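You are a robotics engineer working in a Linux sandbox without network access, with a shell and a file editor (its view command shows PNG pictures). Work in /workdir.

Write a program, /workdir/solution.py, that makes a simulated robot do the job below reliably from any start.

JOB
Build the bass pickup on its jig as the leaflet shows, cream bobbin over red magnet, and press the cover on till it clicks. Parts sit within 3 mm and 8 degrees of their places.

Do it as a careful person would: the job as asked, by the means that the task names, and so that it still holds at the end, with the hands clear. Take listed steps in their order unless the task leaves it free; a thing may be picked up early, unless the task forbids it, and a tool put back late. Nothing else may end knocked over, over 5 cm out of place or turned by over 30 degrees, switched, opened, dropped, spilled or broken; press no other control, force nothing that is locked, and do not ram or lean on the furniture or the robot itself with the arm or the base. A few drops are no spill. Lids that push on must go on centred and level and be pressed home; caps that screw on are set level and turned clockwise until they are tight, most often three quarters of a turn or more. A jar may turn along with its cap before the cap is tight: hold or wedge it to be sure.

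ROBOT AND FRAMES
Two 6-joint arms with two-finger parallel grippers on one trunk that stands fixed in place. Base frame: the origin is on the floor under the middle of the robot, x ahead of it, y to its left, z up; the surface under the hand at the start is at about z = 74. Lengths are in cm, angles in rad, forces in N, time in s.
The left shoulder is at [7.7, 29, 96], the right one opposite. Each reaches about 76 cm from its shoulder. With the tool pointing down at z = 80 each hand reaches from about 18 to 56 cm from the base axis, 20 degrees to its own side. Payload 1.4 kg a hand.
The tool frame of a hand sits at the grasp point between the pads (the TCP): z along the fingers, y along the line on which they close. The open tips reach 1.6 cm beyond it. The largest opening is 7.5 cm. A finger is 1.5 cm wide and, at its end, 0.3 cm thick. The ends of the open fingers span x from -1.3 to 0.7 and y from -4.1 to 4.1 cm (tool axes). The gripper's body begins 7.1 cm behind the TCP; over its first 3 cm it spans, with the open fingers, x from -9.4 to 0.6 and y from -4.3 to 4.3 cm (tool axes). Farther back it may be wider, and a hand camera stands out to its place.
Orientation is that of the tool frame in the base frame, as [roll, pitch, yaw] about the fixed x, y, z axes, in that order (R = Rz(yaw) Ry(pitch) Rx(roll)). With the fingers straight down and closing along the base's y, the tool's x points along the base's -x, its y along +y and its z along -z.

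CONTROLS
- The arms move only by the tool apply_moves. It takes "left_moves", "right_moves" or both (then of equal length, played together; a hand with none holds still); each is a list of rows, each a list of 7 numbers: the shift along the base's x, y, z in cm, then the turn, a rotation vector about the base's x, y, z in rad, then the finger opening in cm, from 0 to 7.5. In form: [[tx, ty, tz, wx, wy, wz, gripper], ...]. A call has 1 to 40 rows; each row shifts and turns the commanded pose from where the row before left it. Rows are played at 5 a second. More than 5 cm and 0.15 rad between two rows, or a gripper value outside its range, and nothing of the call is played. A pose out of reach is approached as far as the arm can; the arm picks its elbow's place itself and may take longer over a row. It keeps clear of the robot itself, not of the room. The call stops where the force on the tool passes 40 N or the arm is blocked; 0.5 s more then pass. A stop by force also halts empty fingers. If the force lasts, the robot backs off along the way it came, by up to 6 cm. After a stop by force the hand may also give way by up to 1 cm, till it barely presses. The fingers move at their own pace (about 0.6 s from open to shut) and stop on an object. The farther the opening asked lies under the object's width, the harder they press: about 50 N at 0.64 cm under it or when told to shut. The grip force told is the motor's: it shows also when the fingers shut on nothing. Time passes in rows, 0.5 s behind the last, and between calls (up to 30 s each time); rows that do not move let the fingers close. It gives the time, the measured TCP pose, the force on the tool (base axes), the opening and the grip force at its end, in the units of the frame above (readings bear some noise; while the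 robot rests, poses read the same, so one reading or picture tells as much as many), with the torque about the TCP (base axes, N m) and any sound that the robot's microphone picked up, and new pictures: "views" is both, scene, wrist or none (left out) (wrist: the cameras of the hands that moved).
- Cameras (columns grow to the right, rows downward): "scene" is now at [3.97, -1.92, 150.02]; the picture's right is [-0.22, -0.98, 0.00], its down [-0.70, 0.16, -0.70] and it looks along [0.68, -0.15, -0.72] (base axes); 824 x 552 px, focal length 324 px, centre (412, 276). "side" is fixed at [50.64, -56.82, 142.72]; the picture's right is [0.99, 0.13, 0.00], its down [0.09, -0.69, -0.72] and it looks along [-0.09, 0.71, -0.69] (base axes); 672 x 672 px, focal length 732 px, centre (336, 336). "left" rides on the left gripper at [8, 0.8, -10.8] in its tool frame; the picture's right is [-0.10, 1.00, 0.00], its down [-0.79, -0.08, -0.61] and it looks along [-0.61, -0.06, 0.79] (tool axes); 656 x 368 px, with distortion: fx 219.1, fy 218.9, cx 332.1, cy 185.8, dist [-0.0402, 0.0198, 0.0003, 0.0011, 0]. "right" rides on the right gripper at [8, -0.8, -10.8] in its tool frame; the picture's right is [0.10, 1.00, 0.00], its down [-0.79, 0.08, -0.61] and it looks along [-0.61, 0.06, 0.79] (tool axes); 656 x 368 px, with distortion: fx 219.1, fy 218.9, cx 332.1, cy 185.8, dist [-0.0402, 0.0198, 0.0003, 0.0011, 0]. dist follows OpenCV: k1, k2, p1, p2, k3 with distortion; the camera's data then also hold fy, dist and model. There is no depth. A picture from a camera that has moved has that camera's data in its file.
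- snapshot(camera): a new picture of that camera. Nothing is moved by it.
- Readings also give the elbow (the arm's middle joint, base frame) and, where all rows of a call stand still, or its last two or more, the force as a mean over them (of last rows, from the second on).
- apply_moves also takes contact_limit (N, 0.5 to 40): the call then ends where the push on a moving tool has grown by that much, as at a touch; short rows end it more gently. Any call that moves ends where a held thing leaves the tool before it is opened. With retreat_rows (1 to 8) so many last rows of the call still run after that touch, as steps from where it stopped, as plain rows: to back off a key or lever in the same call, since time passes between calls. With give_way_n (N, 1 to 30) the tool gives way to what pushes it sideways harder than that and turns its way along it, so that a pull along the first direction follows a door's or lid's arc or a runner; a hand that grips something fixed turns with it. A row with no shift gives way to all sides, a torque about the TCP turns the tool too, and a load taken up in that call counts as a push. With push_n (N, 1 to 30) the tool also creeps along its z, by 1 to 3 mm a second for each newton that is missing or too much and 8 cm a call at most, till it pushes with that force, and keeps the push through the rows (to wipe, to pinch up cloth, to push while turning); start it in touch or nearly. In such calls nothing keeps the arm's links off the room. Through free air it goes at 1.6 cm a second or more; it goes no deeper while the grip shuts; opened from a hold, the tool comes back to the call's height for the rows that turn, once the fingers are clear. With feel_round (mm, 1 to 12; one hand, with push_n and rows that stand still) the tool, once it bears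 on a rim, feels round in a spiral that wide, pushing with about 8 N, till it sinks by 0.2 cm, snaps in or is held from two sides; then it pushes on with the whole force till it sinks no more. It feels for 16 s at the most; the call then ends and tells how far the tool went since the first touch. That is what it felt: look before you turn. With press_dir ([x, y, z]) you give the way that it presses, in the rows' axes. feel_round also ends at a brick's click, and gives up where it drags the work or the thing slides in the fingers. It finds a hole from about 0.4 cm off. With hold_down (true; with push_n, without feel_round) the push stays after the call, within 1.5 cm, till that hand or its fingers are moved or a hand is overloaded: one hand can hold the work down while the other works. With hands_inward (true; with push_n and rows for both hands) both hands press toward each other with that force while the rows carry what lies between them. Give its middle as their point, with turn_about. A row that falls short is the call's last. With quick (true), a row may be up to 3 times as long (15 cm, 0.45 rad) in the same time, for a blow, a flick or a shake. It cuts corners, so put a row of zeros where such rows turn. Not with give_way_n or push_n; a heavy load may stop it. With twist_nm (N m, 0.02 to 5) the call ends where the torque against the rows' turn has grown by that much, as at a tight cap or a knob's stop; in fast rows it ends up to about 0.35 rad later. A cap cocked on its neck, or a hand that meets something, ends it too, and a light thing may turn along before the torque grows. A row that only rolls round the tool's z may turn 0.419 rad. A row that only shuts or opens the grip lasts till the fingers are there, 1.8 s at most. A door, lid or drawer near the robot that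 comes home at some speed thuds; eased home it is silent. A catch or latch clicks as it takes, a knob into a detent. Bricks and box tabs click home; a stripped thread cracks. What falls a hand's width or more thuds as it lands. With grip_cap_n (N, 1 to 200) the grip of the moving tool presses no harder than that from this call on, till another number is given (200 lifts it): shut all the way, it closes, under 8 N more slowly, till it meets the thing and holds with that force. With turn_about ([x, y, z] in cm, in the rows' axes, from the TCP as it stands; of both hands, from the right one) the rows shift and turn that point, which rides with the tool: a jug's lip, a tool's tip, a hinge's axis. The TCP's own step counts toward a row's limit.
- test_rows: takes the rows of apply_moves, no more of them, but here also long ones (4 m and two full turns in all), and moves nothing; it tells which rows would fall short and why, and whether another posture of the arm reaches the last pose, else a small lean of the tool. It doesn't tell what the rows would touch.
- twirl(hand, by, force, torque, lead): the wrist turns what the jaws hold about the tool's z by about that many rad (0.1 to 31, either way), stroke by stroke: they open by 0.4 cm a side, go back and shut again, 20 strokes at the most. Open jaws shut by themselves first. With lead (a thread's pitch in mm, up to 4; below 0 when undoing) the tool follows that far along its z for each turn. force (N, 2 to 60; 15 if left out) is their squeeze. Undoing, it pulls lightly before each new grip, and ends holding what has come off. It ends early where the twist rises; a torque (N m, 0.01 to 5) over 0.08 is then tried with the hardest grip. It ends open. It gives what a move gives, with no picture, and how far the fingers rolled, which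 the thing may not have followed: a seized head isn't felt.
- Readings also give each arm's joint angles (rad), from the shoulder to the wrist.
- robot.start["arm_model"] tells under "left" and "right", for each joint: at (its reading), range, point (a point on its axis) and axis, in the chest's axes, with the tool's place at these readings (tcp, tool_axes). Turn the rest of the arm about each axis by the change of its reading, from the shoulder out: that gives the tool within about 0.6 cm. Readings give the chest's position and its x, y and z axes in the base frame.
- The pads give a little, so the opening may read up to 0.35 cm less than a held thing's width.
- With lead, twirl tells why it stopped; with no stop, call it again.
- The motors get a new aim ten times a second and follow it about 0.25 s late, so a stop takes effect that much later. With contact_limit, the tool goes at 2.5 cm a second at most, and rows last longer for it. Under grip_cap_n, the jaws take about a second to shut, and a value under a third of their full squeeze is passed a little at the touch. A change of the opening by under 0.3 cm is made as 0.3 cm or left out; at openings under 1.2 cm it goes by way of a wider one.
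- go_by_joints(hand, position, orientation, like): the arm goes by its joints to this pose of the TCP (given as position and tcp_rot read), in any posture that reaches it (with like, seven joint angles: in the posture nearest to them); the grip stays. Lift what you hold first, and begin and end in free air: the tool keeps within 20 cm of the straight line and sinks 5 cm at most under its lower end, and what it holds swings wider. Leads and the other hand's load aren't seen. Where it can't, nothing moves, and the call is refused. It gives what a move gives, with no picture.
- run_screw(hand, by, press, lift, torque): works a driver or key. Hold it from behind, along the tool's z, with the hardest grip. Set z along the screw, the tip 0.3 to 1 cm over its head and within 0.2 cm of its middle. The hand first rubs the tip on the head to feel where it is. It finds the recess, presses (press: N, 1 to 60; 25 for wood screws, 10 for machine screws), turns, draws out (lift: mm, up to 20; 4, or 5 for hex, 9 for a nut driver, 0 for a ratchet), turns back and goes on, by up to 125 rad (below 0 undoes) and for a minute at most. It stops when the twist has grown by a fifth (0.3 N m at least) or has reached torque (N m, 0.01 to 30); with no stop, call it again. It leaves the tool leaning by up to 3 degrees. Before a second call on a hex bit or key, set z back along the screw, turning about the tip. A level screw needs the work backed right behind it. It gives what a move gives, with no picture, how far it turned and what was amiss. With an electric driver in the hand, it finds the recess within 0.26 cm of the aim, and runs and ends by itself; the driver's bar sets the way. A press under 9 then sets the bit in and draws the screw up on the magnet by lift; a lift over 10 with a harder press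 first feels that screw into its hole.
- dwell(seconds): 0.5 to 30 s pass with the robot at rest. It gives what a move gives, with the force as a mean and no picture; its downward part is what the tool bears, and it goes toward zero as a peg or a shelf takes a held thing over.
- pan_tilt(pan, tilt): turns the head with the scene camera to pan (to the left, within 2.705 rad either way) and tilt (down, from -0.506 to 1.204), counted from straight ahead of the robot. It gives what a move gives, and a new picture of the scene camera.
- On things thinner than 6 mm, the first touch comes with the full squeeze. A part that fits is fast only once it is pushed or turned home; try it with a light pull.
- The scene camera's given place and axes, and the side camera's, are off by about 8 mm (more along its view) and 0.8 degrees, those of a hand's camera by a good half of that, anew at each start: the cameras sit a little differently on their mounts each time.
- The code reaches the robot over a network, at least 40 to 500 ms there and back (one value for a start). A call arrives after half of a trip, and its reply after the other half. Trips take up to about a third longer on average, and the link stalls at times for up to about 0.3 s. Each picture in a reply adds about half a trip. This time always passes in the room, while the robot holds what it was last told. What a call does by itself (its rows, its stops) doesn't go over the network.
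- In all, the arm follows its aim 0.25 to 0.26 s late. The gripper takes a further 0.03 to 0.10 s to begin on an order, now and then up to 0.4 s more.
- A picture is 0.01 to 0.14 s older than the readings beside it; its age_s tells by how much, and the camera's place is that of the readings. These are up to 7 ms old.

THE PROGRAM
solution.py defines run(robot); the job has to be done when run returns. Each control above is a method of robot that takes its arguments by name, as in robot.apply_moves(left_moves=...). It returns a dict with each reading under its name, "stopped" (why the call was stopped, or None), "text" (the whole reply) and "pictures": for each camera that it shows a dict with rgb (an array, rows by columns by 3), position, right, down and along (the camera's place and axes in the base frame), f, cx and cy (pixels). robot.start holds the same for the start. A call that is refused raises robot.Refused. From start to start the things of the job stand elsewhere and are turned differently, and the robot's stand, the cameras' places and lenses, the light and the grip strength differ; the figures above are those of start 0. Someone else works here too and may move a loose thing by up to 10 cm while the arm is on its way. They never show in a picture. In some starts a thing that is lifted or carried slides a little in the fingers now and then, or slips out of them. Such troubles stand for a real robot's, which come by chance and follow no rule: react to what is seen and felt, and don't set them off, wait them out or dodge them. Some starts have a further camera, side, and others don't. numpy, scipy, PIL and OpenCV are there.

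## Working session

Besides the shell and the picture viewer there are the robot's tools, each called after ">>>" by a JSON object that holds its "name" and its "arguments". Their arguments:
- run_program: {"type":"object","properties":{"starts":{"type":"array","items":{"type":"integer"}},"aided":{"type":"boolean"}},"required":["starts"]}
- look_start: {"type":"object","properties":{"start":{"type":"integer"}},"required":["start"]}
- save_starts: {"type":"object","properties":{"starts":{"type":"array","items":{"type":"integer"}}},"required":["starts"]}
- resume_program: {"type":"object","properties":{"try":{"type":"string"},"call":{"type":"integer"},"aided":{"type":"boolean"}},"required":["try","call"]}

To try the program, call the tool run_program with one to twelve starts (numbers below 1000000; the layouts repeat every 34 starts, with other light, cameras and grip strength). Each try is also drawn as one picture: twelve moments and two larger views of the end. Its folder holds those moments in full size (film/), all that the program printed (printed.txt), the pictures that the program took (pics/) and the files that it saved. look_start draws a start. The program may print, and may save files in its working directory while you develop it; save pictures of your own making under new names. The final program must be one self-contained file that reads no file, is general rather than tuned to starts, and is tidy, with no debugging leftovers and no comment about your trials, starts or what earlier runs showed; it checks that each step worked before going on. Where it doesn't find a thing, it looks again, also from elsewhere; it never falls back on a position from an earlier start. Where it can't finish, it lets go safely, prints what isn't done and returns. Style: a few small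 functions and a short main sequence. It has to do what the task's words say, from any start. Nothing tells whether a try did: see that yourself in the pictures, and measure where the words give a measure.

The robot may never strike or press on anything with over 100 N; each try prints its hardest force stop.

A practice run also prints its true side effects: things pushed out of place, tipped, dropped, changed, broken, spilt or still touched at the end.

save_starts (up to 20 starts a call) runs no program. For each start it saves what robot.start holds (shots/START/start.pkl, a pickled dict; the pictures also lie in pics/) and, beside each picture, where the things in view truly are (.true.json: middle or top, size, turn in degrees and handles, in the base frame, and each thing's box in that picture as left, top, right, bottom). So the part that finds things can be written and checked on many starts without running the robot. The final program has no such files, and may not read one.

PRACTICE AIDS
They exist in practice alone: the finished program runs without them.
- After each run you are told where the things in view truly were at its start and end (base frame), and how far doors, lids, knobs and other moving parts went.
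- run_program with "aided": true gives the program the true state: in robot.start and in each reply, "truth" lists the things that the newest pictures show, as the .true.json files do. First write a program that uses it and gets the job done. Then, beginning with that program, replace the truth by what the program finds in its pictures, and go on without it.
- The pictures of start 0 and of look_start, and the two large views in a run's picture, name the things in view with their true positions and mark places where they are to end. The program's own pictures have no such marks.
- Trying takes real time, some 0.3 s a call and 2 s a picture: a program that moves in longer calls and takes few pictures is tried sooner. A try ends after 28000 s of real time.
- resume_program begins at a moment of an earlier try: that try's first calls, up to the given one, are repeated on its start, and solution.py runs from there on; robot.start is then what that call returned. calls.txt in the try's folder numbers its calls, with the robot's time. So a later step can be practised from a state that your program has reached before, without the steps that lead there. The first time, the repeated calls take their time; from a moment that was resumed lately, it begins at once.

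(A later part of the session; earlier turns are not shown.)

```bash
cd /workdir; cat src/a_geom.py src/b_vision.py
```

```text
"""Builds a bass pickup on its jig with two soft-jointed arms.

The parts are found by colour and measured by fitting their edges in the hand
cameras' pictures. Every grasp and every placing is checked, and tried again
where it has failed. Lengths are in cm; poses are 4 x 4 matrices.
"""
from collections import namedtuple
from contextlib import suppress
from itertools import islice, product

import cv2
import numpy as np
from numpy.linalg import inv, norm
from scipy.spatial import ConvexHull
from scipy.spatial.transform import Rotation

TABLE = 74.0
UP = np.array([0.0, 0.0, 1.0])
RNG = np.random.default_rng(0)


# ---------------------------------------------------------------- geometry

def first(items):
    return items[0]


def unit(v):
    return v / np.maximum(norm(v, axis=-1, keepdims=True), 1e-12)


def pose(place=(0, 0, 0), turn=(0, 0, 0)):
    """A pose from a place and a rotation matrix or vector."""
    turn = np.array(turn, float)
    T = np.eye(4)
    T[:3, :3] = turn if turn.ndim == 2 else cv2.Rodrigues(turn)[0]
    T[:3, 3] = place
    return T


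def spin(axis, degrees):
    return pose(turn=np.eye(3)[axis] * np.radians(degrees))


def level(x, y, z, yaw):
    return pose((x, y, z)) @ spin(2, yaw)


def heading(T):
    return np.degrees(np.arctan2(T[1, 0], T[0, 0]))


def apply(T, points):
    return np.asarray(points) @ T[:3, :3].T + T[:3, 3]


def nudge(T, step):
    """T shifted by step[:3] and turned by step[3:] about its own origin."""
    moved = pose(turn=step[3:]) @ T
    moved[:3, 3] = T[:3, 3] + step[:3]
    return moved


def gap(A, B):
    """The step that nudges A onto B."""
    turn = Rotation.from_matrix(B[:3, :3] @ A[:3, :3].T).as_rotvec()
    return np.r_[B[:3, 3] - A[:3, 3], turn]


def tilt(T):
    return np.degrees(np.arccos(np.clip(T[2, 2], -1, 1)))


def raised(T, height):
    return pose((0, 0, height)) @ T


def doubt(*sd):
    """A pose covariance from three deviations in cm and three in degrees."""
    return np.diag(np.r_[sd[:3], np.radians(sd[3:])] ** 2)


# ------------------------------------------------------------------ shapes
# An edge sample is a row: point, direction, the normals of the two faces that
# meet there, and a radius where it stands for the side of a rod.

def line(a, b, count, face=UP, other=None, radius=0.0):
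    a, b = np.array(a, float), np.array(b, float)
    along = np.linspace(0, 1, count + 2)[1:-1]
    rest = np.r_[unit(b - a), face, face if other is None else other, radius]
    return np.c_[a + np.outer(along, b - a), np.tile(rest, (count, 1))]


def arc(x, y, z, radius, count, start=0.0, span=360.0, face=UP):
    angle = np.radians(start + span * (np.arange(count) + 0.5) / count)
    out = np.c_[np.cos(angle), np.sin(angle), 0 * angle]
    return np.c_[radius * out + (x, y, z), np.cross(UP, out), 0 * out + face, out, 0 * angle]


def outline(length, width, z, radius=0.0, y=0.0, face=UP, pitch=0.4):
    """The rim of a face that is a rounded rectangle."""
    rows = []
    for k, (sx, sy) in enumerate([(1, 1), (-1, 1), (-1, -1), (1, -1)]):
        corner = np.array([sx * (length / 2 - radius), y + sy * (width / 2 - radius), z])
        out = spin(2, 90 * k)[:3, 0]
        run = (length if k % 2 else width) - 2 * radius
        end = corner + radius * out
        rows.append(line(end - run * np.cross(UP, out), end, round(run / pitch), face, out))
        if radius:
            rows.append(arc(*corner, radius, round(5 * radius), 90 * k, 90, face))
    return np.vstack(rows)


def rod(x, y, z0, z1, radius, count):
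    return np.vstack([line((x, y, z0), (x, y, z1), count, radius=s * radius) for s in (1, -1)])


def carried(T, edges):
    return np.c_[apply(T, edges[:, :3]), (edges[:, 3:12].reshape(-1, 3) @ T[:3, :3].T).reshape(-1, 9), edges[:, 12]]


def block(length, width, z0, z1, x=0.0, y=0.0):
    return np.array(list(product((x - length / 2, x + length / 2), (y - width / 2, y + width / 2), (z0, z1))))


def bar_edges(size, counts):
    rows = []
    for axis, sa, sb in product(range(3), (1, -1), (1, -1)):
        along, a, b = np.roll(np.eye(3), -axis, 0)
        middle, half = (sa * a + sb * b) * size / 2, along * size / 2
        rows.append(line(middle - half, middle + half, counts[axis], sa * a, sb * b))
    return np.vstack(rows)


def frame_points(*size):
    return bar_edges(np.array(size), [2 + int(side / 0.4) for side in size])[:, :3]


def plate_edges():
    rows = []
    for sx, sy in product((1, -1), repeat=2):
        rim = np.array([(0, 2.5, 0), (4.66, 2.5, 0), (4.66, 0.81, 0), (5.5, 0.51, 0), (5.73, 0, 0)]) * (sx, sy, 1)
        for a, b, count in zip(rim, rim[1:], (11, 5, 2, 1)):
            out = sx * sy * unit(np.cross(UP, b - a))
            rows += [line(a + 0.125 * UP, b + 0.125 * UP, count), line(a - 0.125 * UP, b - 0.125 * UP, count, out)]
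        rows += [rod(3.9 * sx, 1.1 * sy, 0.2, 1.25, 0.15, 3), arc(5.2 * sx, 0, 0.125, 0.23, 4, 90 - 90 * sy, 180)]
    return np.vstack(rows)


def finger_edges(opening):
    rows = []
    for s in (1, -1):
        path = np.array([(-3.333, 0, -2.5), (-0.709, 0, 1.315), (0.706, 0, 1.315), (0.706, 0.234, 1.315),
                         (0.706, 0.708, -1.355), (0.706, 2.2, -4.916)])
        path[:, 1] = s * (path[:, 1] + opening / 2)
        rows += [line(a, b, n, (1, 0, 0)) for a, b, n in zip(path, path[1:], (16, 0, 1, 10, 16))]
    return np.vstack(rows)


def finger_hulls(opening):
    cuts = [(1.32, -0.71, 0.24), (-1.36, -2.55, 0.71), (-4.9, -4.6, 2.2), (-7.0, -6.0, 2.8)]
    return [np.array([(x, s * (opening / 2 + y), z) for z, back, thick in pair
                      for x, y in ((0.71, 0), (0.71, thick), (back, 0), (back, 0.2))])
            for s in (1, -1) for pair in (cuts[:2], cuts[1:])]


def finger_points(opening):
    return np.vstack([np.linspace(hull[i], hull[j], 12) for hull in finger_hulls(opening)
                      for i, j in ((0, 4), (1, 5), (2, 6), (0, 2), (1, 3))])


POLE_X = 1.95 * np.array([-1.5, -0.5, 0.5, 1.5])
GRIPPER_BODY = block(10.1, 11.0, -11.0, -6.9, x=-4.35)
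HAND_BULK = np.vstack([frame_points(10, width, height)[::2] - (4.4, 0, back)
                       for width, height, back in ((8.6, 3, 8.6), (11, 4, 12.1), (8, 13, 20.6))])
CAMERA_BULK = frame_points(4.2, 4.2, 2.3)[::2] - (0, 0, 1.15)
SIZES = dict(jig=(15, 9.6, 2.0), tray=(14, 7, 1.15), rest=(3.5, 2.0, 0.3), plate=(9.3, 5.0, 0.25), magnet=(7.2, 1.2, 0.6),
             bobbin=(8.6, 2.1, 1.2), cover=(9.15, 4.83, 2.1), pole=(0.95, 0.95, 1.8))
BOXES = dict(plate=[block(9.3, 5, -0.125, 0.125), block(8.1, 2.5, 0, 1.5)],
             rest=[block(0.95, 5.9, -0.15, 0.75, x=x) for x in (2.2, -2.2)],
             amplifier=[block(14.2, 32, 0, 5.8, x=-7.1), block(6, 28, 0, 11.8, x=-3.5), block(7, 29.4, 0, 17.5, x=-10.2)])
EDGES = dict(
    jig=[outline(15, 9.6, 1, 0.5, pitch=0.5)]
    + [e for s in (1, -1) for e in (outline(3.4, 1.29, 1, y=3.72 * s), arc(-6.6 * s, 3.6 * s, 1, 0.35, 8),
                                    rod(5.2 * s, 0, 1.1, 1.8, 0.195, 3))],
    tray=[outline(14, 7, 0.575, 0.4, pitch=0.5)],
    rest=[line((x, -2.9, 0.75), (x, 2.9, 0.75), 14) for x in (2.68, 1.72, -1.72, -2.68)]
    + [line((-1.7, y, 0.15), (1.7, y, 0.15), 8) for y in (1, -1)],
    plate=[plate_edges()],
    magnet=[bar_edges(np.array([7.16, 1.165, 0.57]), (14, 8, 3))],
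    bobbin=[outline(8.6, 2.11, 0.6, 0.85), outline(8.6, 2.11, 0.48, 0.85, face=-UP)]
    + [arc(x, 0, 0.6, 0.485, 12) for x in POLE_X] + [arc(x, 0, 0.6, 0.17, 6) for x in (3.9, -3.9)],
    cover=[outline(9.15, 4.83, 1.05, 0.77), outline(9.15, 4.83, -1.05, 0.77, face=-UP)]
    + [arc(x, y, 1.05, 0.527, 10) for x, y in product(POLE_X, (1.1, -1.1))],
    pole=[rod(0, 0, -0.85, 0.85, 0.475, 6), arc(0, 0, 0.895, 0.445, 18), arc(0, 0, -0.88, 0.455, 16, face=-UP)])


# ------------------------------------------------------------------ vision

# Colour against the bench's wood: brightness, red over green, green over blue.
COLOURS = dict(jig=(0.5, -0.24, -0.13), tray=(0.0, -0.6, -0.7), rest=(0.2, -0.3, -0.02), plate=(-0.05, -0.12, 0.41),
               red=(-0.35, 0.72, -0.33), blue=(-0.2, -0.6, -0.92), cream=(0.68, -0.35, -0.38),
               black=(-0.55, -0.24, -0.4), cover=(-0.8, -0.28, -0.41), amplifier=(-0.55, 0.36, -0.36))
HUES = dict(red=((0, 1, -0.8), 0.4), blue=((0, -0.5, -1), 0.7))  # the plane that parts a magnet's colour from the rest
TINT = np.array([[1 / 3, 1, 0], [1 / 3, -1, 1], [1 / 3, 0, -1]])
FAINT = dict(pole=0.22, cover=0.27)  # the least match of things whose edges show poorly
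CELL = 0.2
Fit = namedtuple("Fit", "match seen pose cov")  # match: the share of the seen samples that lie on picture edges


class Thing:
    """Something on the bench. While a hand holds it, its pose is in that hand's frame."""

    def __init__(self, name, kind):
        self.name, self.kind, self.size = name, kind, np.array(SIZES[kind], float)
        self.edges, self.hull = np.vstack(EDGES[kind]), block(*self.size[:2], -self.size[2] / 2, self.size[2] / 2)
        self.boxes = BOXES.get(kind, [self.hull])
        self.pose, self.holder, self.match = np.eye(4), None, 0.0
        self.base = self.offset = None  # the thing on which it belongs, and its pose on that
        self.fixed = self.taken = False  # whether it serves as a landmark, and whether a hand has had it
        self.before = None  # a pole's pose in the tray, with sights of the bench at that time
        self.missed = []  # the poses of the tool at grasps that have failed

    def seats(self):
        """Its place in the pickup, either way round."""
        return [self.base.pose @ self.offset @ spin(2, turn) for turn in (0, 180)]

    def misfit(self):
        """The step from its seat to where it is, and how far each of its corners is from its place."""
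        T = self.holder.pose @ self.pose if self.holder else self.pose
        seat = max(self.seats(), key=lambda S: S[:3, 0] @ T[:3, 0])
        if self.kind == "pole":
            seat = level(*seat[:3, 3], heading(T))
        return gap(seat, T), apply(inv(seat) @ T, self.hull) - self.hull


class View:
    """One picture with its lens, and the camera's pose as the robot reads it."""

    def __init__(self, shot):
        self.focal = np.array([shot["f"], shot.get("fy", shot["f"])])
        self.centre = np.array([shot["cx"], shot["cy"]])
        self.lens = np.array(shot.get("dist", [0] * 5), float)
        axes = np.array([shot["right"], shot["down"], shot["along"]]).T
        self.pose = pose(shot["position"], Rotation.from_matrix(axes).as_matrix())
        self.image = cv2.GaussianBlur(np.asarray(shot["rgb"], np.float32), (0, 0), 0.6)
        self.oriented = None  # whether it has shown where the hand is; None till that is tried
        every = np.log(self.image[::3, ::3].reshape(-1, 3) + 8) @ TINT
        wood = (abs(every[:, 1] - 0.43) < 0.17) & (abs(every[:, 2] - 0.58) < 0.27) & (every[:, 0] > 4.2)
        self.wood = np.median(every[wood], 0) if wood.sum() > 200 else (4.85, 0.42, 0.58)

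    def project(self, points):
        x, y = (points[:, :2] / np.maximum(points[:, 2:], 0.5)).T
        k1, k2, p1, p2 = self.lens[:4]
        r = np.minimum(x * x + y * y, 5)
        k = 1 + k1 * r + k2 * r * r
        bent = np.c_[x * k + 2 * p1 * x * y + p2 * (r + 2 * x * x), y * k + 2 * p2 * x * y + p1 * (r + 2 * y * y)]
        return bent * self.focal + self.centre

    def inside(self, pixels):
        return ((pixels > 3) & (pixels < np.array(self.image.shape[1::-1]) - 4)).all(-1)

    def sample(self, pixels):
        return cv2.remap(self.image, pixels.astype(np.float32), None, cv2.INTER_CUBIC, borderMode=cv2.BORDER_REPLICATE)

    def tints(self, pixels):
        """Colours at these pixels, relative to the wood in the picture."""
        return np.log(np.maximum(self.sample(pixels), 0) + 8) @ TINT - self.wood


def hidden(points, hull):
    """Which of these points, in the camera's frame, lie behind the convex hull."""
    planes = ConvexHull(hull).equations
    rate = points @ planes[:, :3].T
    depth = -planes[:, 3] / np.where(abs(rate) < 1e-9, 1e-9, rate)
    enter, leave = np.where(rate < 0, depth, -9).max(1), np.where(rate >= 0, depth, 9).min(1)
    return (enter < leave) & (enter < 0.99) & (leave > 0)


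def likeness(tints, name):
    colour = np.array(COLOURS[name])
    leeway = np.r_[0.25 if colour[0] > 0.4 else 0.45, np.full(2, 0.06 + 0.22 * norm(colour[1:]))]
    return np.exp(-0.5 * (((tints - colour) / leeway) ** 2).sum(-1))


def level_grid(middle, reach):
    ticks = np.arange(-reach, reach, CELL)
    return np.stack(np.meshgrid(ticks, ticks, [0], indexing="ij"), -1)[:, :, 0] + middle


def grid_tints(view, frame, grid, hulls):
    """The colours at the points of a grid, and which of them the view shows."""
    points = apply(frame, grid.reshape(-1, 3))
    pixels = view.project(points)
    seen = view.inside(pixels) & (points[:, 2] > 2)
    for hull in hulls:
        seen[seen] = ~hidden(points[seen], hull)
    return view.tints(pixels.reshape(len(grid), -1, 2)), seen.reshape(len(grid), -1)


def colour_map(view, camera, name, middle, reach, hulls=()):
    """A level grid about middle, and how much each of its cells has the named colour."""
    grid = level_grid(middle, reach)
    tints, seen = grid_tints(view, inv(camera), grid, hulls)
    return grid, np.where(seen, np.minimum(2 * likeness(tints, name), 1), 0.3).astype(np.float32)


def differences(grid, old, new):
    """How well a small patch, in which two lists of like sights differ, fits each point of the grid."""
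    total = count = 0
    for pair in zip(old, new):
        (was, shown), (now, seen) = (grid_tints(view, frame, grid, hulls) for view, frame, hulls in pair)
        leeway = 0.2 * cv2.morphologyEx(was, cv2.MORPH_GRADIENT, np.ones((3, 3)))
        total += np.minimum(norm(np.maximum(abs(now - was) - leeway, 0), axis=-1), 0.3) * (shown & seen)
        count += shown & seen
    narrow, wide = (cv2.GaussianBlur(total / (count + 0.7), (0, 0), radius / CELL) for radius in (0.4, 1.5))
    return narrow - wide


def find(view, camera, thing, middle, reach, hulls=()):
    """The best level pose of a thing by colour and outline, near middle, and its score."""
    rise = 0 if thing.kind in ("magnet", "cover") else thing.size[2] / 2
    grid, alike = colour_map(view, camera, thing.name, middle + rise * UP, reach + 6, hulls)
    away = norm(grid[..., :2] - middle[:2], axis=-1)
    handicap = np.where(away > reach, 9, 0.1 * away / reach)
    half = int(thing.size[0] / 2 / CELL) + 12
    u, v = np.mgrid[-half:half + 1, -half:half + 1] * CELL
    best = (-9, None)
    for yaw in np.arange(0, 180, 3):
        c, s = np.cos(np.radians(yaw)), np.sin(np.radians(yaw))
        beyond = np.maximum(abs(c * u + s * v) - thing.size[0] / 2, abs(c * v - s * u) - thing.size[1] / 2)
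        core = np.clip(0.5 - beyond / CELL, 0, 1)
        ring = np.clip(0.5 - (beyond - 0.9) / CELL, 0, 1) - core
        score = cv2.filter2D(alike, -1, core / core.sum() - ring / ring.sum()) - handicap
        at = np.unravel_index(score.argmax(), score.shape)
        if score[at] > best[0]:
            best = (score[at], level(*grid[at][:2], middle[2], yaw))
    return best[1], best[0]


def trace(view, edges, T):
    """Camera points, pixels and picture normals of edge samples, and which face the camera."""
    points, along = apply(T, edges[:, :3]), edges[:, 3:6] @ T[:3, :3].T
    points = points + edges[:, 12:] * unit(np.cross(along, points))
    pixels = view.project(points)
    run = view.project(points + 0.01 * along) - pixels
    sight = unit(points) @ T[:3, :3]
    facing = np.minimum((edges[:, 6:9] * sight).sum(1), (edges[:, 9:12] * sight).sum(1)) < -0.12
    facing = np.where(edges[:, 12] != 0, norm(np.cross(edges[:, 3:6], sight), axis=1) > 0.4, facing)
    return points, pixels, unit(np.c_[run[:, 1], -run[:, 0]]), facing & (points[:, 2] > 2) & view.inside(pixels)


def silhouette(edges, T):
    """Those of a bar's edges that bound it as seen from the camera."""
    sight = unit(apply(T, edges[:, :3])) @ T[:3, :3]
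    bounding = ((edges[:, 6:9] * sight).sum(1) < 0) != ((edges[:, 9:12] * sight).sum(1) < 0)
    return np.c_[edges[:, :6], -sight, -sight, edges[:, 12]][bounding]


def edge_peaks(view, pixels, normals, radius, hue):
    """The four strongest picture edges along each normal, as offsets in pixels and weights; with a hue, those that bound it."""
    steps = np.arange(-radius - 1.5, radius + 1.6, 0.5)
    path = pixels[:, None] + steps[None, :, None] * normals[:, None]
    side = 0.8 * np.c_[-normals[:, 1], normals[:, 0]][:, None]
    one, two = view.sample(path + side), view.sample(path - side)
    slope = norm((one + two)[:, 2:] - (one + two)[:, :-2], axis=2) / 2
    strength = np.maximum(slope - 0.5 * norm(one - two, axis=2)[:, 1:-1], 0)[:, 1:-1]
    a, b, c = slope[:, :-2], slope[:, 1:-1], slope[:, 2:]
    weight = ((b > a) & (b >= c)) * strength ** 1.5 / (strength ** 1.5 + 40)
    if hue:
        own = [np.clip((view.tints(path[:, 2:-2] + s * normals[:, None]) @ hue[0] - hue[1]) * 3 + 0.5, 0, 1) for s in (2, -2)]
        weight = np.sqrt(weight) * abs(own[0] - own[1])
    offset = steps[2:-2] + 0.25 * np.clip((a - c) / np.minimum(a - 2 * b + c, -1e-6), -1, 1)
    top = np.argsort(-weight, 1)[:, :4]
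    return np.take_along_axis(offset, top, 1), np.take_along_axis(weight, top, 1)


def align(slopes, offsets, weights, prior, home, starts, widths):
    """From many starts, the step that lays most samples on picture edges."""
    steps = starts
    for width in widths:
        near = weights * np.exp(-0.5 * ((offsets - (steps @ slopes.T)[..., None]) / width) ** 2)
        share = near / (near.sum(2, keepdims=True) + 0.25) / (width + 0.15) ** 2
        info = (slopes.T * share.sum(2)[:, None]) @ slopes + prior
        steps = np.linalg.solve(info, ((share * offsets).sum(2) @ slopes + prior @ home)[..., None])[..., 0]
    match = (weights * np.exp(-0.5 * ((offsets - (steps @ slopes.T)[..., None]) / 0.7) ** 2)).max(2)
    best = (match.sum(1) - 0.25 * (((steps - home) @ prior) * (steps - home)).sum(1)).argmax()
    return steps[best], inv(info[best]), match[best]


def linearise(view, edges, place, T):
    """Pixels and normals of the seen edge samples, and how the pixels move with the pose."""
    _, pixels, normals, seen = trace(view, edges, place(T))
    moves = np.stack([trace(view, edges, place(nudge(T, d)))[1] - pixels for d in 1e-5 * np.eye(6)], -1) / 1e-5
    return pixels[seen], normals[seen], moves[seen]


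def fit(shots, start, cov, hue=None):
    """Move a pose within its covariance till the edges fit the pictures.

    A shot is a view, the edges that it may show, and the function that takes the pose to the edges' pose
    before the camera.
    """
    x, spread = np.zeros(6), cov + 1e-9 * np.eye(6)
    prior = inv(spread)
    for scale, tries, widths in ((1, 80, (3, 3, 2, 2, 1.4, 1, 0.8)), (0.35, 30, (1.5, 1.2, 1, 0.8, 0.7)),
                                 (0, 1, (0.9, 0.7, 0.6, 0.5)), (0, 1, (0.6, 0.5, 0.5))):
        starts = scale * RNG.standard_normal((tries, 6)) @ np.linalg.cholesky(spread).T
        starts[0] = 0
        clues = []
        for shot in shots:
            pixels, normals, moves = linearise(*shot, nudge(start, x))
            if len(pixels) >= 8:
                slopes = np.einsum("ni,nid->nd", normals, moves)
                radius = np.clip(2.5 * (starts @ slopes.T).std(), 3, 16)
                clues.append((slopes, *edge_peaks(shot[0], pixels, normals, radius, hue)))
        if not clues:
            return Fit(0.0, 0, start, cov)
        step, result, match = align(*map(np.vstack, zip(*clues)), prior, -x, starts, widths)
        x = x + step
    return Fit(match.mean(), len(match), nudge(start, x), result)


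def visible(thing, T, hulls):
    """The edges of a thing, at pose T before the camera, that the hulls do not hide."""
    edges = silhouette(thing.edges, T) if thing.name in HUES else thing.edges
    return edges[~np.any([hidden(apply(T, edges[:, :3]), hull) for hull in hulls], 0)]


def measure(thing, sights, *options):
    """Find the thing's pose. An option is a pose, its covariance, and by how much its match must beat the others'."""
    fits = [fit([(view, visible(thing, frame @ T, hulls), frame.__matmul__) for view, frame, hulls in sights],
                T, cov, hue=HUES.get(thing.name)) for T, cov, _ in options]
    most = max(found.seen for found in fits) + 1
    best = fits[np.argmax([found.match * (found.seen / most) ** (0.2 if thing.kind == "pole" else 0.5) - option[2] for found, option in zip(fits, options)])]
    thing.match, shows = best.match, best.match > FAINT.get(thing.kind, 0.33)
    if shows:
        thing.pose = best.pose
    return shows
```

```bash
cd /workdir; cat src/c_arm.py; cat dev/hook.py; cat sm.sh trc.sh
```

```text
# -------------------------------------------------------------------- arms

JOINTS = [0, 1, 3, 4, 5, 6]
FRICTION = np.array([4.5, 18, 16, 16, 8, 8]) * 1e-3  # how far each joint trails its command
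BACKLASH = np.array([2.5, 1.6, 1.2, 2.0, 4.5, 2.0]) * 1e-3
MOST_SAG = np.array([8, 35, 50, 50, 15, 8]) * 1e-3
EASY = np.array([0.1, 0.1, 0.5, 0.22, 0.1, 0.1])  # how far the joints had best keep from their limits
BENT = 0.4  # the least angle of the elbow, as a stretched arm can't be steered
STIFFNESS = np.array([80, 80, 80, 10, 10, 10.0])  # N m per rad
CORNER = np.array([0.55, 0, 1.63])  # the fingertips' corner on the camera's side
TIPS = np.array([CORNER, CORNER * (-1, 1, 1)])


class Mishap(Exception):
    """A step did not go as planned."""


def attitude(yaw, lean):
    """Fingers down, the camera behind them as seen along yaw, the tips leant away from it."""
    return spin(2, yaw) @ spin(1, 180 - lean)


class Hand:
    """An arm whose pose is the true one, as far as its camera has shown the readings' errors."""

    def __init__(self, robot, side):
        self.robot, self.side, self.sign = robot, side, 1 if side == "left" else -1
        model, chest = robot.start["arm_model"][side], np.array(robot.start["chest position"])
        self.q = self.zero = np.array(model["at"])[JOINTS]
        self.ends = (np.array(model["range"])[JOINTS] + (0.02, -0.02)).T
        self.ends[0, 2] = BENT
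        self.limits = self.ends + np.outer((1, -1), [0.08, 0.08, 0.11, 0.05, 0.08, 0.03])
        self.points, self.axes = np.array(model["point"])[JOINTS] + chest, unit(np.array(model["axis"])[JOINTS])
        self.tool = pose(model["tcp"] + chest, Rotation.from_matrix(np.array(model["tool_axes"]).T).as_matrix())
        self.bias = np.zeros(9)  # six joint offsets and a shift of the base
        self.bias_cov = np.diag([0.025, 0.006, 0.008, 0.035, 0.03, 0.04, 1.5, 1.3, 0.3]) ** 2
        self.sag, self.way, self.grip, self.clicked = np.zeros(6), np.zeros(6), 7.5, False
        self.read(robot.start)
        self.command = self.q
        self.eye = inv(self.reading) @ self.view.pose

    def chain(self, q):
        """The tool's pose at these joint angles, and its Jacobian."""
        T, points, axes = np.eye(4), [], []
        for point, axis, angle in zip(self.points, self.axes, q - self.zero):
            points.append(apply(T, point))
            axes.append(T[:3, :3] @ axis)
            turn = cv2.Rodrigues(axis * angle)[0]
            T = T @ pose(point - turn @ point, turn)
        T = T @ self.tool
        return T, np.c_[np.cross(axes, T[:3, 3] - points), axes].T

    def solve(self, target, q, limits=(-9, 9)):
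        """Joint angles as near to the target as the limits allow, and the miss that is left."""
        scale = np.array([1, 1, 1, 12, 12, 12])
        for _ in range(25):
            T, J = self.chain(q)
            miss, J = gap(T, target) * scale, J * scale[:, None]
            if norm(miss) < 1e-3:
                break
            pull = J.T @ miss
            J = J * ~((q <= limits[0]) & (pull < 0) | (q >= limits[1]) & (pull > 0))
            step = np.linalg.solve(J.T @ J + np.eye(6), J.T @ miss)
            q = np.clip(q + step / max(1, abs(step).max() / 0.4), *limits)
        return q, norm(miss)

    def joints(self, target, q=None):
        """The joint readings at which the tool truly is at the target, and the miss."""
        q = np.array([0, 0.9, 1.1, 0.8, 1.57, 0]) if q is None else q
        q, miss = self.solve(pose(-self.bias[6:]) @ target, q + self.bias[:6], self.limits + self.bias[:6])
        return q - self.bias[:6], miss

    def effort(self, target):
        """How awkward the pose is: nought with all joints far from their limits, infinite out of reach."""
        q, miss = self.joints(target)
        if miss > 0.03 or self.joints(raised(target, 2.5), q)[1] > 0.3:
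            return np.inf
        slack = np.minimum(q - self.limits[0], self.limits[1] - q)
        return 12 * (np.maximum(1 - slack / EASY, 0) ** 2).sum()

    def at(self, q):
        return pose(self.bias[6:]) @ self.chain(q + self.bias[:6])[0]

    def sees(self, thing):
        """From the frame in which the thing's pose is given to the camera's."""
        return inv(self.eye if thing.holder is self else self.pose @ self.eye)

    def bulk(self):
        return np.vstack([HAND_BULK, apply(self.eye, CAMERA_BULK)])

    def hulls(self):
        return [apply(inv(self.eye), hull) for hull in finger_hulls(self.opening) + [GRIPPER_BODY]]

    def read(self, reply):
        self.reply, self.opening = reply, reply[self.side + "_opening"]
        self.clicked |= any(line.startswith("heard") and ("snap" in line or "click" in line) for line in reply["text"].split("\n"))
        shots = reply.get("pictures") or {}
        self.view = View(shots[self.side]) if self.side in shots else None
        turn = Rotation.from_euler("xyz", reply[self.side + "_tcp_rot"]).as_matrix()
        self.reading = pose(reply[self.side + "_position"], turn)
        self.q = self.solve(self.reading, np.array(reply[self.side + "_joint angles"])[JOINTS])[0]
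        self.predict()

    def predict(self):
        T, J = self.chain(self.q + self.bias[:6])
        self.pose, self.slopes = pose(self.bias[6:]) @ T, np.c_[J, np.eye(6)[:, :3]]
        self.cov = self.slopes @ self.bias_cov @ self.slopes.T

    def loosen(self, factor):
        self.bias_cov = self.bias_cov + np.diag(factor * np.r_[BACKLASH, 0.03, 0.03, 0.03]) ** 2
        self.predict()

    def learn(self, seen, cov):
        """Take in a measured pose of the tool."""
        gain = self.bias_cov @ self.slopes.T @ inv(self.cov)
        self.bias_cov = self.bias_cov - gain @ (self.cov - cov) @ gain.T
        for _ in range(2):
            self.bias = self.bias + gain @ gap(self.pose, seen)
            self.predict()

    def play(self, path, grip=None, look=False, **options):
        """Command these joint angles, one set a row."""
        self.grip = self.grip if grip is None else float(np.clip(grip, 0, 7.5))
        rows, before, path = [], self.chain(self.command)[0], np.clip(path, *self.ends)
        for q in path:
            after = self.chain(q)[0]
            step = gap(before, after)
            count = int(max(norm(step[:3]) / 4.8, norm(step[3:]) / 0.145)) + 1
            rows += [[*map(float, step / count), self.grip]] * count
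            before = after
        while rows:
            batch, rows = rows[:40], rows[40:]
            if look and not rows:
                options["views"] = "wrist"
            try:
                self.read(self.robot.apply_moves(**{self.side + "_moves": batch}, **options))
            except self.robot.Refused as refusal:
                raise Mishap(refusal) from None
            if self.reply["stopped"] or "out of reach" in self.reply["text"]:
                self.command = self.q
                raise Mishap(self.reply["stopped"] or "out of reach")
        self.command = path[-1]

    def hold(self, rows=1, **options):
        self.play([self.command] * rows, **options)

    def restate(self):
        """In free air, give the robot the commanded pose afresh, as the rows only tell its changes."""
        T = self.chain(self.command)[0]
        with suppress(self.robot.Refused):
            self.read(self.robot.go_by_joints(hand=self.side, position=T[:3, 3].tolist(),
                                              orientation=Rotation.from_matrix(T[:3, :3]).as_euler("xyz").tolist(),
                                              like=self.reply[self.side + "_joint angles"]))

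    def route(self, corners):
        """Rows of joint angles through these ones."""
        path = []
        for q, goal in zip(corners, corners[1:]):
            step = gap(self.at(q), self.at(goal))
            count = int(max(norm(step[:3]) / 3, norm(step[3:]) / 0.13, abs(goal - q).max() / 0.15)) + 1
            path += list(np.linspace(q, goal, count + 1)[1:])

    def rise(self, height, **options):
        """Straight up from where the tool is, all joints starting together."""
        back = self.joints(raised(self.pose, height), self.q)[0] - self.q
        start = self.q + self.sag + np.clip(back / abs(back).max() * 5, -1, 1) * FRICTION
        self.play([start + back * k for k in (0, 0.08, 0.2, 0.4, 0.7, 1, 1)], **options)

    def strain(self, force):
        """How far the joint commands must lead for the tool to push down with this force."""
        return -force * self.chain(self.q)[1][2] / 100 / STIFFNESS

    def settle(self, target, lift=1.2, **options):
        """Come down onto the target in free air, always the same way, so that the joints' friction repeats."""
        q = self.joints(target, self.q)[0]
        back = self.joints(raised(target, lift), q)[0] - q
        self.way = np.where((back < 0) & np.isin(range(6), (1, 2, 3)), -1, 1)
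        aim, back = q + self.sag - self.way * FRICTION, back + 0.008 * self.way
        self.play([aim + back + 2 * self.way * FRICTION] * 3 + [aim + back * 0.6 ** k for k in range(7)] + [aim] * 2, **options)
        self.sag = np.clip(self.sag + 0.8 * np.clip(q - self.q, -0.03, 0.03), -MOST_SAG, MOST_SAG)

    def ease(self, target, within, **options):
        """Settle on the target again and again, till the tool is about that near to it."""
        for tolerance in within * np.array([1, 1, 1.2, 1.5, 2, 3]):
            self.settle(target, **options)
            if norm(gap(target, self.pose)[:3] * (0.6, 0.6, 1)) < tolerance:
                return
        raise Mishap("the hand does not get where it should")

    def sink(self, depth, force, **options):
        """After settling, go on straight down by that much, and then push with that force."""
        down = self.joints(raised(self.pose, -depth), self.q)[0] - self.q
        path = [self.command + down * k for k in np.linspace(0, 1, 3 + int(3 * abs(depth)))[1:]]
        self.play(path + [path[-1] + self.strain(force) * k for k in (0, 0.3, 0.6, 1, 1)], **options)

    def relax(self):
        """After sinking, stop pushing but stay there."""
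        self.play(np.linspace(self.command, self.q + self.sag - self.way * FRICTION, 4)[1:])


# ---- development hooks
import pickle, time, sys, copy, builtins
np.set_printoptions(precision=2, suppress=True, linewidth=200)
TRACE = open("trace.txt", "w", buffering=1)
DEG = np.array([1, 1, 1, 57.3, 57.3, 57.3])
CALLS = [0, 0.0]
NPIC = dict(left=0, right=0, scene=0)
def say(*a): builtins.print(f"[{CALLS[0]} {CALLS[1]:.0f}s]", *a, file=TRACE)
def print(*a): say("PRINT", *a); builtins.print(*a)
class Spy:
    def __init__(s, r): s.r = r; s.start = r.start; s.Refused = r.Refused; s.truth = {}
    def __getattr__(s, n):
        def f(**k):
            o = getattr(s.r, n)(**k); CALLS[0] += 1; CALLS[1] = o.get("time", CALLS[1])
            odd = [l for l in o["text"].split("\n") if "reach" in l or not l.startswith(("time:", "left", "right", "chest", "head pan", "stops so far"))]
            if o["stopped"] or odd: say("  !", n, o["stopped"], " | ".join(odd)[:400])
            for c in o.get("pictures") or {}: NPIC[c] = NPIC.get(c, 0) + 1
            if "truth" in o and o.get("pictures"): pickle.dump((CALLS[0], o["truth"]), open("truth.pkl", "ab"))
            return o
        return f
def off(part):
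    T = part.holder.pose @ part.pose if part.holder else part.pose
    return gap(max(part.seats(), key=lambda S: S[:3, 0] @ T[:3, 0]), T) * DEG
def snap(b, hand):
    return dict(eye=hand.eye, opening=hand.opening, bias=hand.bias, bias_cov=hand.bias_cov, q=hand.q, sag=hand.sag,
                things=[(t.name, t.kind, t.pose, t.holder and t.holder.side, t.fixed) for t in b.things])
_fit, LAST = fit, []
def fit(*a, **k): r = _fit(*a, **k); LAST.append(r); return r
_orient, NOTE = Bench.orient, [""]
def orient(b, hand):
    before, h0 = snap(b, hand), hand.pose; LAST.clear()
    r = _orient(b, hand)
    NOTE[0] = f"[{' '.join(f'{f.match:.2f}/{f.seen}' for f in LAST)} dh {norm(gap(h0, hand.pose)[:3]):.2f}]"
    pickle.dump(dict(call=CALLS[0], side=hand.side, pic=NPIC[hand.side], thing=0, before=before, after=snap(b, hand)), open("fits.pkl", "ab"))
    if CALLS[0] < 16 and not b.parts[0].fixed: say("  cal", hand.side, NOTE[0], hand.bias[:6] * 1e3, hand.bias[6:])
    return r
_sight, CUR = Bench.sight, [None, None]
def sight(b, hand, thing): CUR[:] = b, hand; return _sight(b, hand, thing)
_measure = measure
def measure(thing, sights, *options):
    b, hand = CUR
    before, p0 = snap(b, hand), thing.pose; LAST.clear()
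    r = _measure(thing, sights, *options)
    pickle.dump(dict(call=CALLS[0], side=hand.side, pic=NPIC[hand.side], thing=b.things.index(thing), before=before, after=snap(b, hand), n=len(sights)), open("fits.pkl", "ab"))
    if (thing.fixed or thing.kind == "rest") and r: return r
    if thing.holder and thing.match > 0.45 and norm(gap(p0, thing.pose)[:3]) < 0.04 and norm(gap(p0, thing.pose)[3:]) < 0.02: return r
    near = thing.base is not None and thing.base.fixed and norm(off(thing)[:2]) < 1 and not thing.holder
    d = gap(p0, thing.pose) * DEG
    M = [f.match for f in LAST]
    say(f"  {hand.side[0]} {thing.name}{'*' if thing.holder else ''} {thing.match:.2f}#{M.index(thing.match)}{f'({M[0]:.2f})' if M.index(thing.match) else ''} {NOTE[0]} d {norm(d[:3]):.2f}/{norm(d[3:]):.1f}",
        f"OFF{off(thing).round(2)}" if near else "" if thing.holder else f"at{thing.pose[:3, 3]} {heading(thing.pose):.0f} {tilt(thing.pose):.0f}")
    NOTE[0] = ""
    return r
_sink, _settle = Hand.sink, Hand.settle
HELD, RES = [None], []
def settle(H, target, *a, **k):
    _settle(H, target, *a, **k); g = gap(target, H.pose); RES.append(f"{norm(g[:2]):.2f}/{g[2]:.2f}")
    pickle.dump(dict(call=CALLS[0], side=H.side, g=g, q=H.q, sag=H.sag, way=H.way, cmd=H.command), open("settle.pkl", "ab"))
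def sink(H, depth, force, **k):
    b = CUR[0]; part = next((t for t in b.parts if t.holder is H), None)
    o = part and off(part)
    _sink(H, depth, force, **k)
    if k.get("look"): LANDED[:] = [(part, o)]
LANDED = []
def orient2(b, hand):
    r = orient(b, hand)
    if LANDED:
        part, o = LANDED.pop()
        say(f"  LAND {NOTE[0]} {' '.join(RES[-4:])} from {o[:3].round(2)} to {off(part).round(2)} F{hand.reply[hand.side + '_wrist_force'][2]}"); NOTE[0] = ""; RES.clear()
    return r
Hand.sink, Hand.settle = sink, settle
_release = release
def release(hand, part):
    p0 = hand.pose; R = []; pl = hand.play
    def play(*a, **k): pl(*a, **k); R.append(gap(p0, hand.pose)[:3])
    hand.play = play
    try: _release(hand, part)
    finally: del hand.play
    say("  release", *R, "sag", (hand.sag * 1e3).round())
Bench.sight, Bench.orient = sight, orient2
def traced(name, show=lambda r, *a: r):
    f = globals()[name]
    def g(*a, **k):
        try: r = f(*a, **k)
        except Mishap as e: say(name, "MISHAP", e); raise
        say(name, next((x.name for x in a if isinstance(x, Thing)), ""), show(r, *a))
        return r
    globals()[name] = g
def showplan(r, b, part, *a):
    H, g, direct = r
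    if H is None: return None
    T = part.pose @ g
    return f"{H.side} {direct} tilt {180 - tilt(T):.0f} yaw {np.degrees(np.arctan2(-T[0, 1], T[1, 1])):.0f} at {apply(g, CORNER)} q {np.degrees(H.joints(T)[0]).round()}"
traced("plan", showplan)
traced("pick", lambda r, b, part: f"open {part.holder.opening} corner {apply(inv(part.pose), CORNER)}")
traced("put_aside"); traced("install", lambda *a: True)
traced("press", lambda r, b, *a: (r, [h.reply[h.side + "_wrist_force"] for h in b.hands][0]))
_survey = Bench.survey
def survey(b, pole):
    r = _survey(b, pole); pickle.dump(dict(call=CALLS[0], pole=b.poles.index(pole), n=len(r)), open("survey.pkl", "ab")); return r
Bench.survey = survey
_run = run
def run(robot):
    t0 = time.process_time()
    try: _run(Spy(robot))
    except Exception:
        import traceback; say(traceback.format_exc()); raise
    finally: say("END cpu", round(time.process_time() - t0), "pics", NPIC)
#!/bin/bash
# summary of a run: per start the events that matter
for d in runs/$1_start*; do echo "== $d $(grep END $d/trace.txt | cut -c1-40)"
awk '/LAND/{n++} /\] pick [a-z]* open/{p++} /\] install [a-z]* (True|False)/{printf "%s%s(%d,%d) ", substr($4,1,3), ($5=="True"?"":"-FAIL"), p, n; n=0; p=0} /\] press /{printf "press%s%s ", $5,$6} END{print ""}' $d/trace.txt
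grep -E "PRINT|heard|Error|DROPPED" $d/trace.txt | cut -c1-130 | head -${2:-8}; done
trc () 
{ 
    grep -v '^  File\|^    \|cal ' runs/$1/trace.txt | awk -F'[][ ]' -v a=$2 -v b=$3 '$2>=a && $2<=b' | cut -c1-${4:-135}
}
```

```bash
cd /workdir; ./sm.sh 024 5; ls runs/024_start51; . ./trc.sh; for s in 51 55 56; do echo "--- $s"; grep -n "cover" runs/024_start$s/trace.txt | cut -c1-170 | head -14; done
```

```text
== runs/024_start47 [404 1133s] END cpu 52 pics {'left': 50,
pla(1,1) red(2,1) blu(2,1) cre(1,1) bla(1,1) pol(1,1) pol(1,2) pol(1,1) pol(1,2) pol(1,1) pol(1,1) pol(1,1) pol(1,1) cov(1,1) pressstoppedin 
[401 1125s]   ! apply_moves stopped in row 2 (left hand): the arm was blocked (hand on something outside); the commanded pose is n
[401 1125s] PRINT cover: stopped in row 2 (left hand): the arm was blocked (hand on something outside); the commanded pose is now 
[402 1127s] PRINT The pickup is built and its cover has clicked.
== runs/024_start51 [440 1052s] END cpu 55 pics {'left': 20,
pla(1,1) red(2,2) blu(2,1) cre(1,2) bla(1,1) pol(1,1) pol(1,1) pol(1,1) pol(1,1) pol(1,1) pol(1,1) pol(1,2) pol(1,1) cov(0,0) pressstoppedin pressstoppedin pressstoppedin pressstoppedin 
[366 937s] PRINT cover: no grasp reaches it; trying again
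[384 964s] PRINT cover: stopped in row 2 (right hand): the arm was blocked (hand on something outside); the commanded pose is now 
[402 994s] PRINT cover: stopped in row 2 (right hand): the arm was blocked (hand on something outside); the commanded pose is now 
[419 1018s] PRINT cover: stopped in row 2 (right hand): the arm was blocked (hand on something outside); the commanded pose is now
[437 1044s] PRINT cover: stopped in row 2 (right hand): the arm was blocked (hand on something outside); the commanded pose is now
== runs/024_start52 [467 1269s] END cpu 59 pics {'left': 76,
pla(1,1) red(2,1) blu(4,1) cre(1,1) bla(1,3) pol(1,2) pol(1,3) pol(1,1) pol(1,1) pol(1,2) pol(1,2) pol(1,3) pol(1,1) cov(1,1) pressstoppedin 
[464 1260s]   ! apply_moves stopped in row 2 (left hand): the arm was blocked (hand on something outside); the commanded pose is n
[464 1260s] PRINT cover: stopped in row 2 (left hand): the arm was blocked (hand on something outside); the commanded pose is now 
[465 1262s] PRINT The pickup is built and its cover has clicked.
== runs/024_start53 [424 1236s] END cpu 54 pics {'left': 55,
pla(1,2) red(2,1) blu(2,1) cre(1,1) bla(1,3) pol(1,1) pol(1,1) pol(1,1) pol(1,1) pol(1,1) pol(1,4) pol(1,1) pol(1,2) cov(1,1) press(True,[-0.2, 
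[420 1226s]   ! apply_moves None heard: snap
[422 1230s] PRINT The pickup is built and its cover has clicked.
== runs/024_start54 [106 237s] END cpu 26 pics {'left': 36, 
pla(1,1) 
[44 123s] PRINT red: no grasp reaches it; trying again
[48 131s] PRINT red: no grasp reaches it; trying again
[52 138s] PRINT red: no grasp reaches it; trying again
[56 145s] PRINT red: no grasp reaches it; trying again
[60 152s] PRINT red: no grasp reaches it; trying again
== runs/024_start55 [474 1147s] END cpu 56 pics {'left': 20,
pla(1,1) red(2,1) blu(2,2) cre(1,2) bla(1,6) pol(1,2) pol(1,2) pol(1,1) pol(1,1) pol(1,1) pol(1,4) pol(1,1) pol(1,1) cov(0,0) pressstoppedin pressstoppedin pressstoppedin pressstoppedin 
[414 1050s] PRINT cover: stopped in row 2 (right hand): the arm was blocked (hand on something outside); the commanded pose is now
[433 1080s] PRINT cover: stopped in row 2 (right hand): the arm was blocked (hand on something outside); the commanded pose is now
[452 1110s] PRINT cover: stopped in row 2 (right hand): the arm was blocked (hand on something outside); the commanded pose is now
[471 1139s] PRINT cover: stopped in row 2 (right hand): the arm was blocked (hand on something outside); the commanded pose is now
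[472 1141s] PRINT Not done: the cover is on, but no click was heard. Not in place: nothing
== runs/024_start56 [462 1136s] END cpu 59 pics {'left': 49,
pla(1,1) red(2,1) blu(3,1) cre(1,2) bla(1,1) pol(1,1) pol(1,1) pol(1,1) pol(1,1) pol(1,1) pol(1,1) pol(1,2) pol(1,1) cov(0,0) pressstoppedin pressstoppedin pressstoppedin pressstoppedin 
[385 1004s] PRINT cover: no grasp reaches it; trying again
[387 1008s] PRINT cover: no grasp reaches it; trying again
[389 1011s] PRINT cover: no grasp reaches it; trying again
[406 1040s] PRINT cover: stopped in row 2 (left hand): the arm was blocked (hand on something outside); the commanded pose is now 
[425 1071s] PRINT cover: stopped in row 2 (left hand): the arm was blocked (hand on something outside); the commanded pose is now 
== runs/024_start57 [422 1104s] END cpu 55 pics {'left': 30,
pla(1,1) red(3,1) blu(2,2) cre(1,1) bla(1,1) pol(1,1) pol(1,1) pol(1,1) pol(1,1) pol(1,1) pol(1,1) pol(1,1) pol(1,1) cov(1,1) press(True,[1.4, 
[418 1095s]   ! apply_moves None heard: snap
[420 1098s] PRINT The pickup is built and its cover has clicked.
== runs/024_start58 [417 1119s] END cpu 54 pics {'left': 50,
pla(1,1) red(3,1) blu(2,1) cre(1,1) bla(1,2) pol(1,1) pol(1,1) pol(1,1) pol(1,2) pol(1,1) pol(1,1) pol(1,1) pol(1,1) cov(1,1) press(True,[0.6, 
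[413 1109s]   ! apply_moves None heard: snap
[415 1113s] PRINT The pickup is built and its cover has clicked.
== runs/024_start59 [433 1028s] END cpu 54 pics {'left': 35,
pla(1,1) red(2,1) blu(2,1) cre(1,2) bla(1,1) pol(1,1) pol(1,2) pol(1,1) pol(1,1) pol(1,1) pol(1,1) pol(1,1) pol(1,1) cov(1,1) pressstoppedin pressstoppedin press(True,[-0.4, 
[362 895s] PRINT cover: it is not where it was seen; trying again
[396 964s] PRINT cover: stopped in row 2 (left hand): the arm was blocked (hand on something outside); the commanded pose is now t
[417 999s] PRINT cover: stopped in row 2 (left hand): the arm was blocked (hand on something outside); the commanded pose is now t
[429 1018s]   ! apply_moves None heard: snap
[431 1021s] PRINT The pickup is built and its cover has clicked.
calls.txt
film
film.png
fits.pkl
pics
printed.txt
settle.pkl
solution.py
survey.pkl
trace.txt
truth.pkl
--- 51
156:[366 937s]   r cover 0.43#2(0.37) [0.68/423 dh 0.05] d 0.78/5.9 OFF[ 0.27  0.13  0.01  0.    0.01 -0.25]
159:[366 937s] PRINT cover: no grasp reaches it; trying again
160:[368 941s]   r cover 0.40#2(0.43) [0.67/459 dh 0.06] d 1.03/3.5 OFF[ 0.06  0.16  0.02  0.02 -0.01 -0.87]
161:[368 941s] install cover True
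164:[384 964s] PRINT cover: stopped in row 2 (right hand): the arm was blocked (hand on something outside); the commanded pose is now the measured one; trying again
167:[402 994s] PRINT cover: stopped in row 2 (right hand): the arm was blocked (hand on something outside); the commanded pose is now the measured one; trying again
170:[419 1018s] PRINT cover: stopped in row 2 (right hand): the arm was blocked (hand on something outside); the commanded pose is now the measured one; trying again
173:[437 1044s] PRINT cover: stopped in row 2 (right hand): the arm was blocked (hand on something outside); the commanded pose is now the measured one; trying again
174:[438 1046s] PRINT Not done: the cover is on, but no click was heard. Not in place: nothing
--- 55
180:[397 1023s]   r cover 0.39#2(0.32) [0.63/429 dh 0.20] d 0.97/9.3 OFF[ 0.08  0.09  0.01  0.   -0.02 -0.44]
181:[397 1023s] install cover True
184:[414 1050s] PRINT cover: stopped in row 2 (right hand): the arm was blocked (hand on something outside); the commanded pose is now the measured one; trying again
187:[433 1080s] PRINT cover: stopped in row 2 (right hand): the arm was blocked (hand on something outside); the commanded pose is now the measured one; trying again
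190:[452 1110s] PRINT cover: stopped in row 2 (right hand): the arm was blocked (hand on something outside); the commanded pose is now the measured one; trying again
193:[471 1139s] PRINT cover: stopped in row 2 (right hand): the arm was blocked (hand on something outside); the commanded pose is now the measured one; trying again
194:[472 1141s] PRINT Not done: the cover is on, but no click was heard. Not in place: nothing
--- 56
157:[385 1004s]   l cover 0.46#0 [0.60/460 dh 0.09] d 1.01/13.5 at[55.86 -2.42 76.34] 88 13
160:[385 1004s] PRINT cover: no grasp reaches it; trying again
161:[387 1008s]   l cover 0.46#0 [0.60/659 dh 0.10] d 0.79/13.0 at[55.75 -2.32 76.49] 88 12
164:[387 1008s] PRINT cover: no grasp reaches it; trying again
165:[389 1011s]   l cover 0.46#1(0.35) [0.60/656 dh 0.03] d 0.72/12.9 OFF[  0.87  -0.48  -0.69  -4.2  -11.61  -2.42]
168:[389 1011s] PRINT cover: no grasp reaches it; trying again
169:[391 1015s]   l cover 0.31#2(0.37) [0.61/658 dh 0.06] d 1.67/3.2 OFF[ 0.03 -0.19  0.01  0.02  0.01 -0.05]
170:[391 1015s] install cover True
173:[406 1040s] PRINT cover: stopped in row 2 (left hand): the arm was blocked (hand on something outside); the commanded pose is now the measured one; trying again
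176:[425 1071s] PRINT cover: stopped in row 2 (left hand): the arm was blocked (hand on something outside); the commanded pose is now the measured one; trying again
179:[441 1097s] PRINT cover: stopped in row 2 (left hand): the arm was blocked (hand on something outside); the commanded pose is now the measured one; trying again
182:[459 1127s] PRINT cover: stopped in row 2 (left hand): the arm was blocked (hand on something outside); the commanded pose is now the measured one; trying again
183:[460 1129s] PRINT Not done: the cover is on, but no click was heard. Not in place: nothing
```

```bash
cd /workdir; . ./trc.sh; trc 024_start51 355 370 200; echo; trc 024_start55 385 400 200; echo; trc 024_start56 375 392 200; sed -n '358,370p' runs/024_start51/calls.txt | cut -c1-150; cat t52.py; cat ev.py | head -70
```

```text
[359 917s]   r pole 0.58#0 [0.67/627 dh 0.03] d 0.52/1.7 OFF[-0.08 -0.   -0.03  0.65 -1.24 -0.  ]
[359 917s] install pole True
[366 937s]   r cover 0.43#2(0.37) [0.68/423 dh 0.05] d 0.78/5.9 OFF[ 0.27  0.13  0.01  0.    0.01 -0.25]
[366 937s] plan MISHAP no grasp reaches it
[366 937s] pick MISHAP no grasp reaches it
[366 937s] PRINT cover: no grasp reaches it; trying again
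[368 941s]   r cover 0.40#2(0.43) [0.67/459 dh 0.06] d 1.03/3.5 OFF[ 0.06  0.16  0.02  0.02 -0.01 -0.87]
[368 941s] install cover True

[390 1004s]   r pole 0.45#0 [0.58/639 dh 0.02] d 0.34/1.0 OFF[-0.07  0.01 -0.06  0.53 -0.69 -0.  ]
[390 1004s] install pole True
[397 1023s]   r cover 0.39#2(0.32) [0.63/429 dh 0.20] d 0.97/9.3 OFF[ 0.08  0.09  0.01  0.   -0.02 -0.44]
[397 1023s] install cover True

[378 984s]   r pole 0.55#0 [0.68/634 dh 0.04] d 0.42/0.9 OFF[-0.04 -0.03 -0.04  0.52 -0.64 -0.  ]
[378 984s] install pole True
[385 1004s]   l cover 0.46#0 [0.60/460 dh 0.09] d 1.01/13.5 at[55.86 -2.42 76.34] 88 13
[385 1004s] plan MISHAP no grasp reaches it
[385 1004s] pick MISHAP no grasp reaches it
[385 1004s] PRINT cover: no grasp reaches it; trying again
[387 1008s]   l cover 0.46#0 [0.60/659 dh 0.10] d 0.79/13.0 at[55.75 -2.32 76.49] 88 12
[387 1008s] plan MISHAP no grasp reaches it
[387 1008s] pick MISHAP no grasp reaches it
[387 1008s] PRINT cover: no grasp reaches it; trying again
[389 1011s]   l cover 0.46#1(0.35) [0.60/656 dh 0.03] d 0.72/12.9 OFF[  0.87  -0.48  -0.69  -4.2  -11.61  -2.42]
[389 1011s] plan MISHAP no grasp reaches it
[389 1011s] pick MISHAP no grasp reaches it
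[389 1011s] PRINT cover: no grasp reaches it; trying again
[391 1015s]   l cover 0.31#2(0.37) [0.61/658 dh 0.06] d 1.67/3.2 OFF[ 0.03 -0.19  0.01  0.02  0.01 -0.05]
[391 1015s] install cover True
358 916.4 s apply_moves
359 917.2 s apply_moves
360 922.9 s apply_moves
361 923.7 s go_by_joints
362 924.9 s pan_tilt
363 927.6 s pan_tilt
364 930.3 s pan_tilt
365 936.2 s apply_moves
366 937.1 s apply_moves
367 939.9 s apply_moves
368 940.8 s apply_moves
369 944.3 s apply_moves
370 947.5 s apply_moves
# replay spot() for logged first measurements: t52.py run:start call...
exec(open('ev.py').read())
_measure=measure;_fit=fit;LAST=[];VERB=True
def fit(*a,**k):r=_fit(*a,**k);LAST.append(r);return r
def measure(th,sights,*o):
    LAST.clear();r=_measure(th,sights,*o)
    if VERB and th.kind!='rest':print('   ',' '.join(f"{'*' if f.match==th.match else ''}{f.match:.2f}/{f.seen}/{norm(f.pose[:3,3]-TT[:3,3]):.1f}" for f in LAST))
    return r
def replay(d,call,F,TR):
    global TT
    X=[x for x in F if x['call']==call and x['thing']>2];x=X[0];b,H,t=rebuild(x,'before');H.view.oriented=True
    TT,tl=truepose(b,TR[call],t)
    if t.kind=='plate':TT=TT@pose((0,0,-0.675))
    O=[y for y in F if y['call']<=call and y['thing']==0][-x['n']:]
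    S=[]
    for y in O:
        b1,H1,_=rebuild(y);t1=b1.things[x['thing']];S.append((H1.view,H1.sees(t1),b1.hulls(H1,t1)))
    b.viewpoint=lambda h,p,a=0:(np.inf if a else 0 if h is H else 9,None);b.near_sights=lambda *a:S[:-1];b.look_from=lambda *a:S[-1];b.look=lambda *a:0
    r=b.spot(t)
    return t,r,t.pose[:3,3]-TT[:3,3],tl
if __name__=='__main__':
  for a in sys.argv[1:]:
    if not a.isdigit():d='runs/'+a.replace(':','_start');F=fits(d);TR=truths(d);continue
    t,r,e,tl=replay(d,int(a),F,TR);print(d,a,t.name,r,e,'tilt',round(tilt(t.pose)),'true',tl)
exec(open('ov.py').read().split("if __name__")[0])
NM=dict(plate='brass base plate',red='red bar magnet',blue='blue bar magnet',cream='cream bobbin',black='black bobbin',cover='bass pickup cover')
def truths(d):
    f=open(d+'/truth.pkl','rb');L={}
    try:
        while 1:c,t=pickle.load(f);L[c]=t
    except EOFError:pass
    return L
def tobench(b):return b.jig.pose@inv(level(53.5,-1,75,90))
def truepose(b,tr,t):
    x=[x for x in tr if x['name']==NM[t.name]]
    if not x:return None,None
    return tobench(b)@level(*x[0]['centre'],x[0]['yaw']),x[0]['tilt']
```

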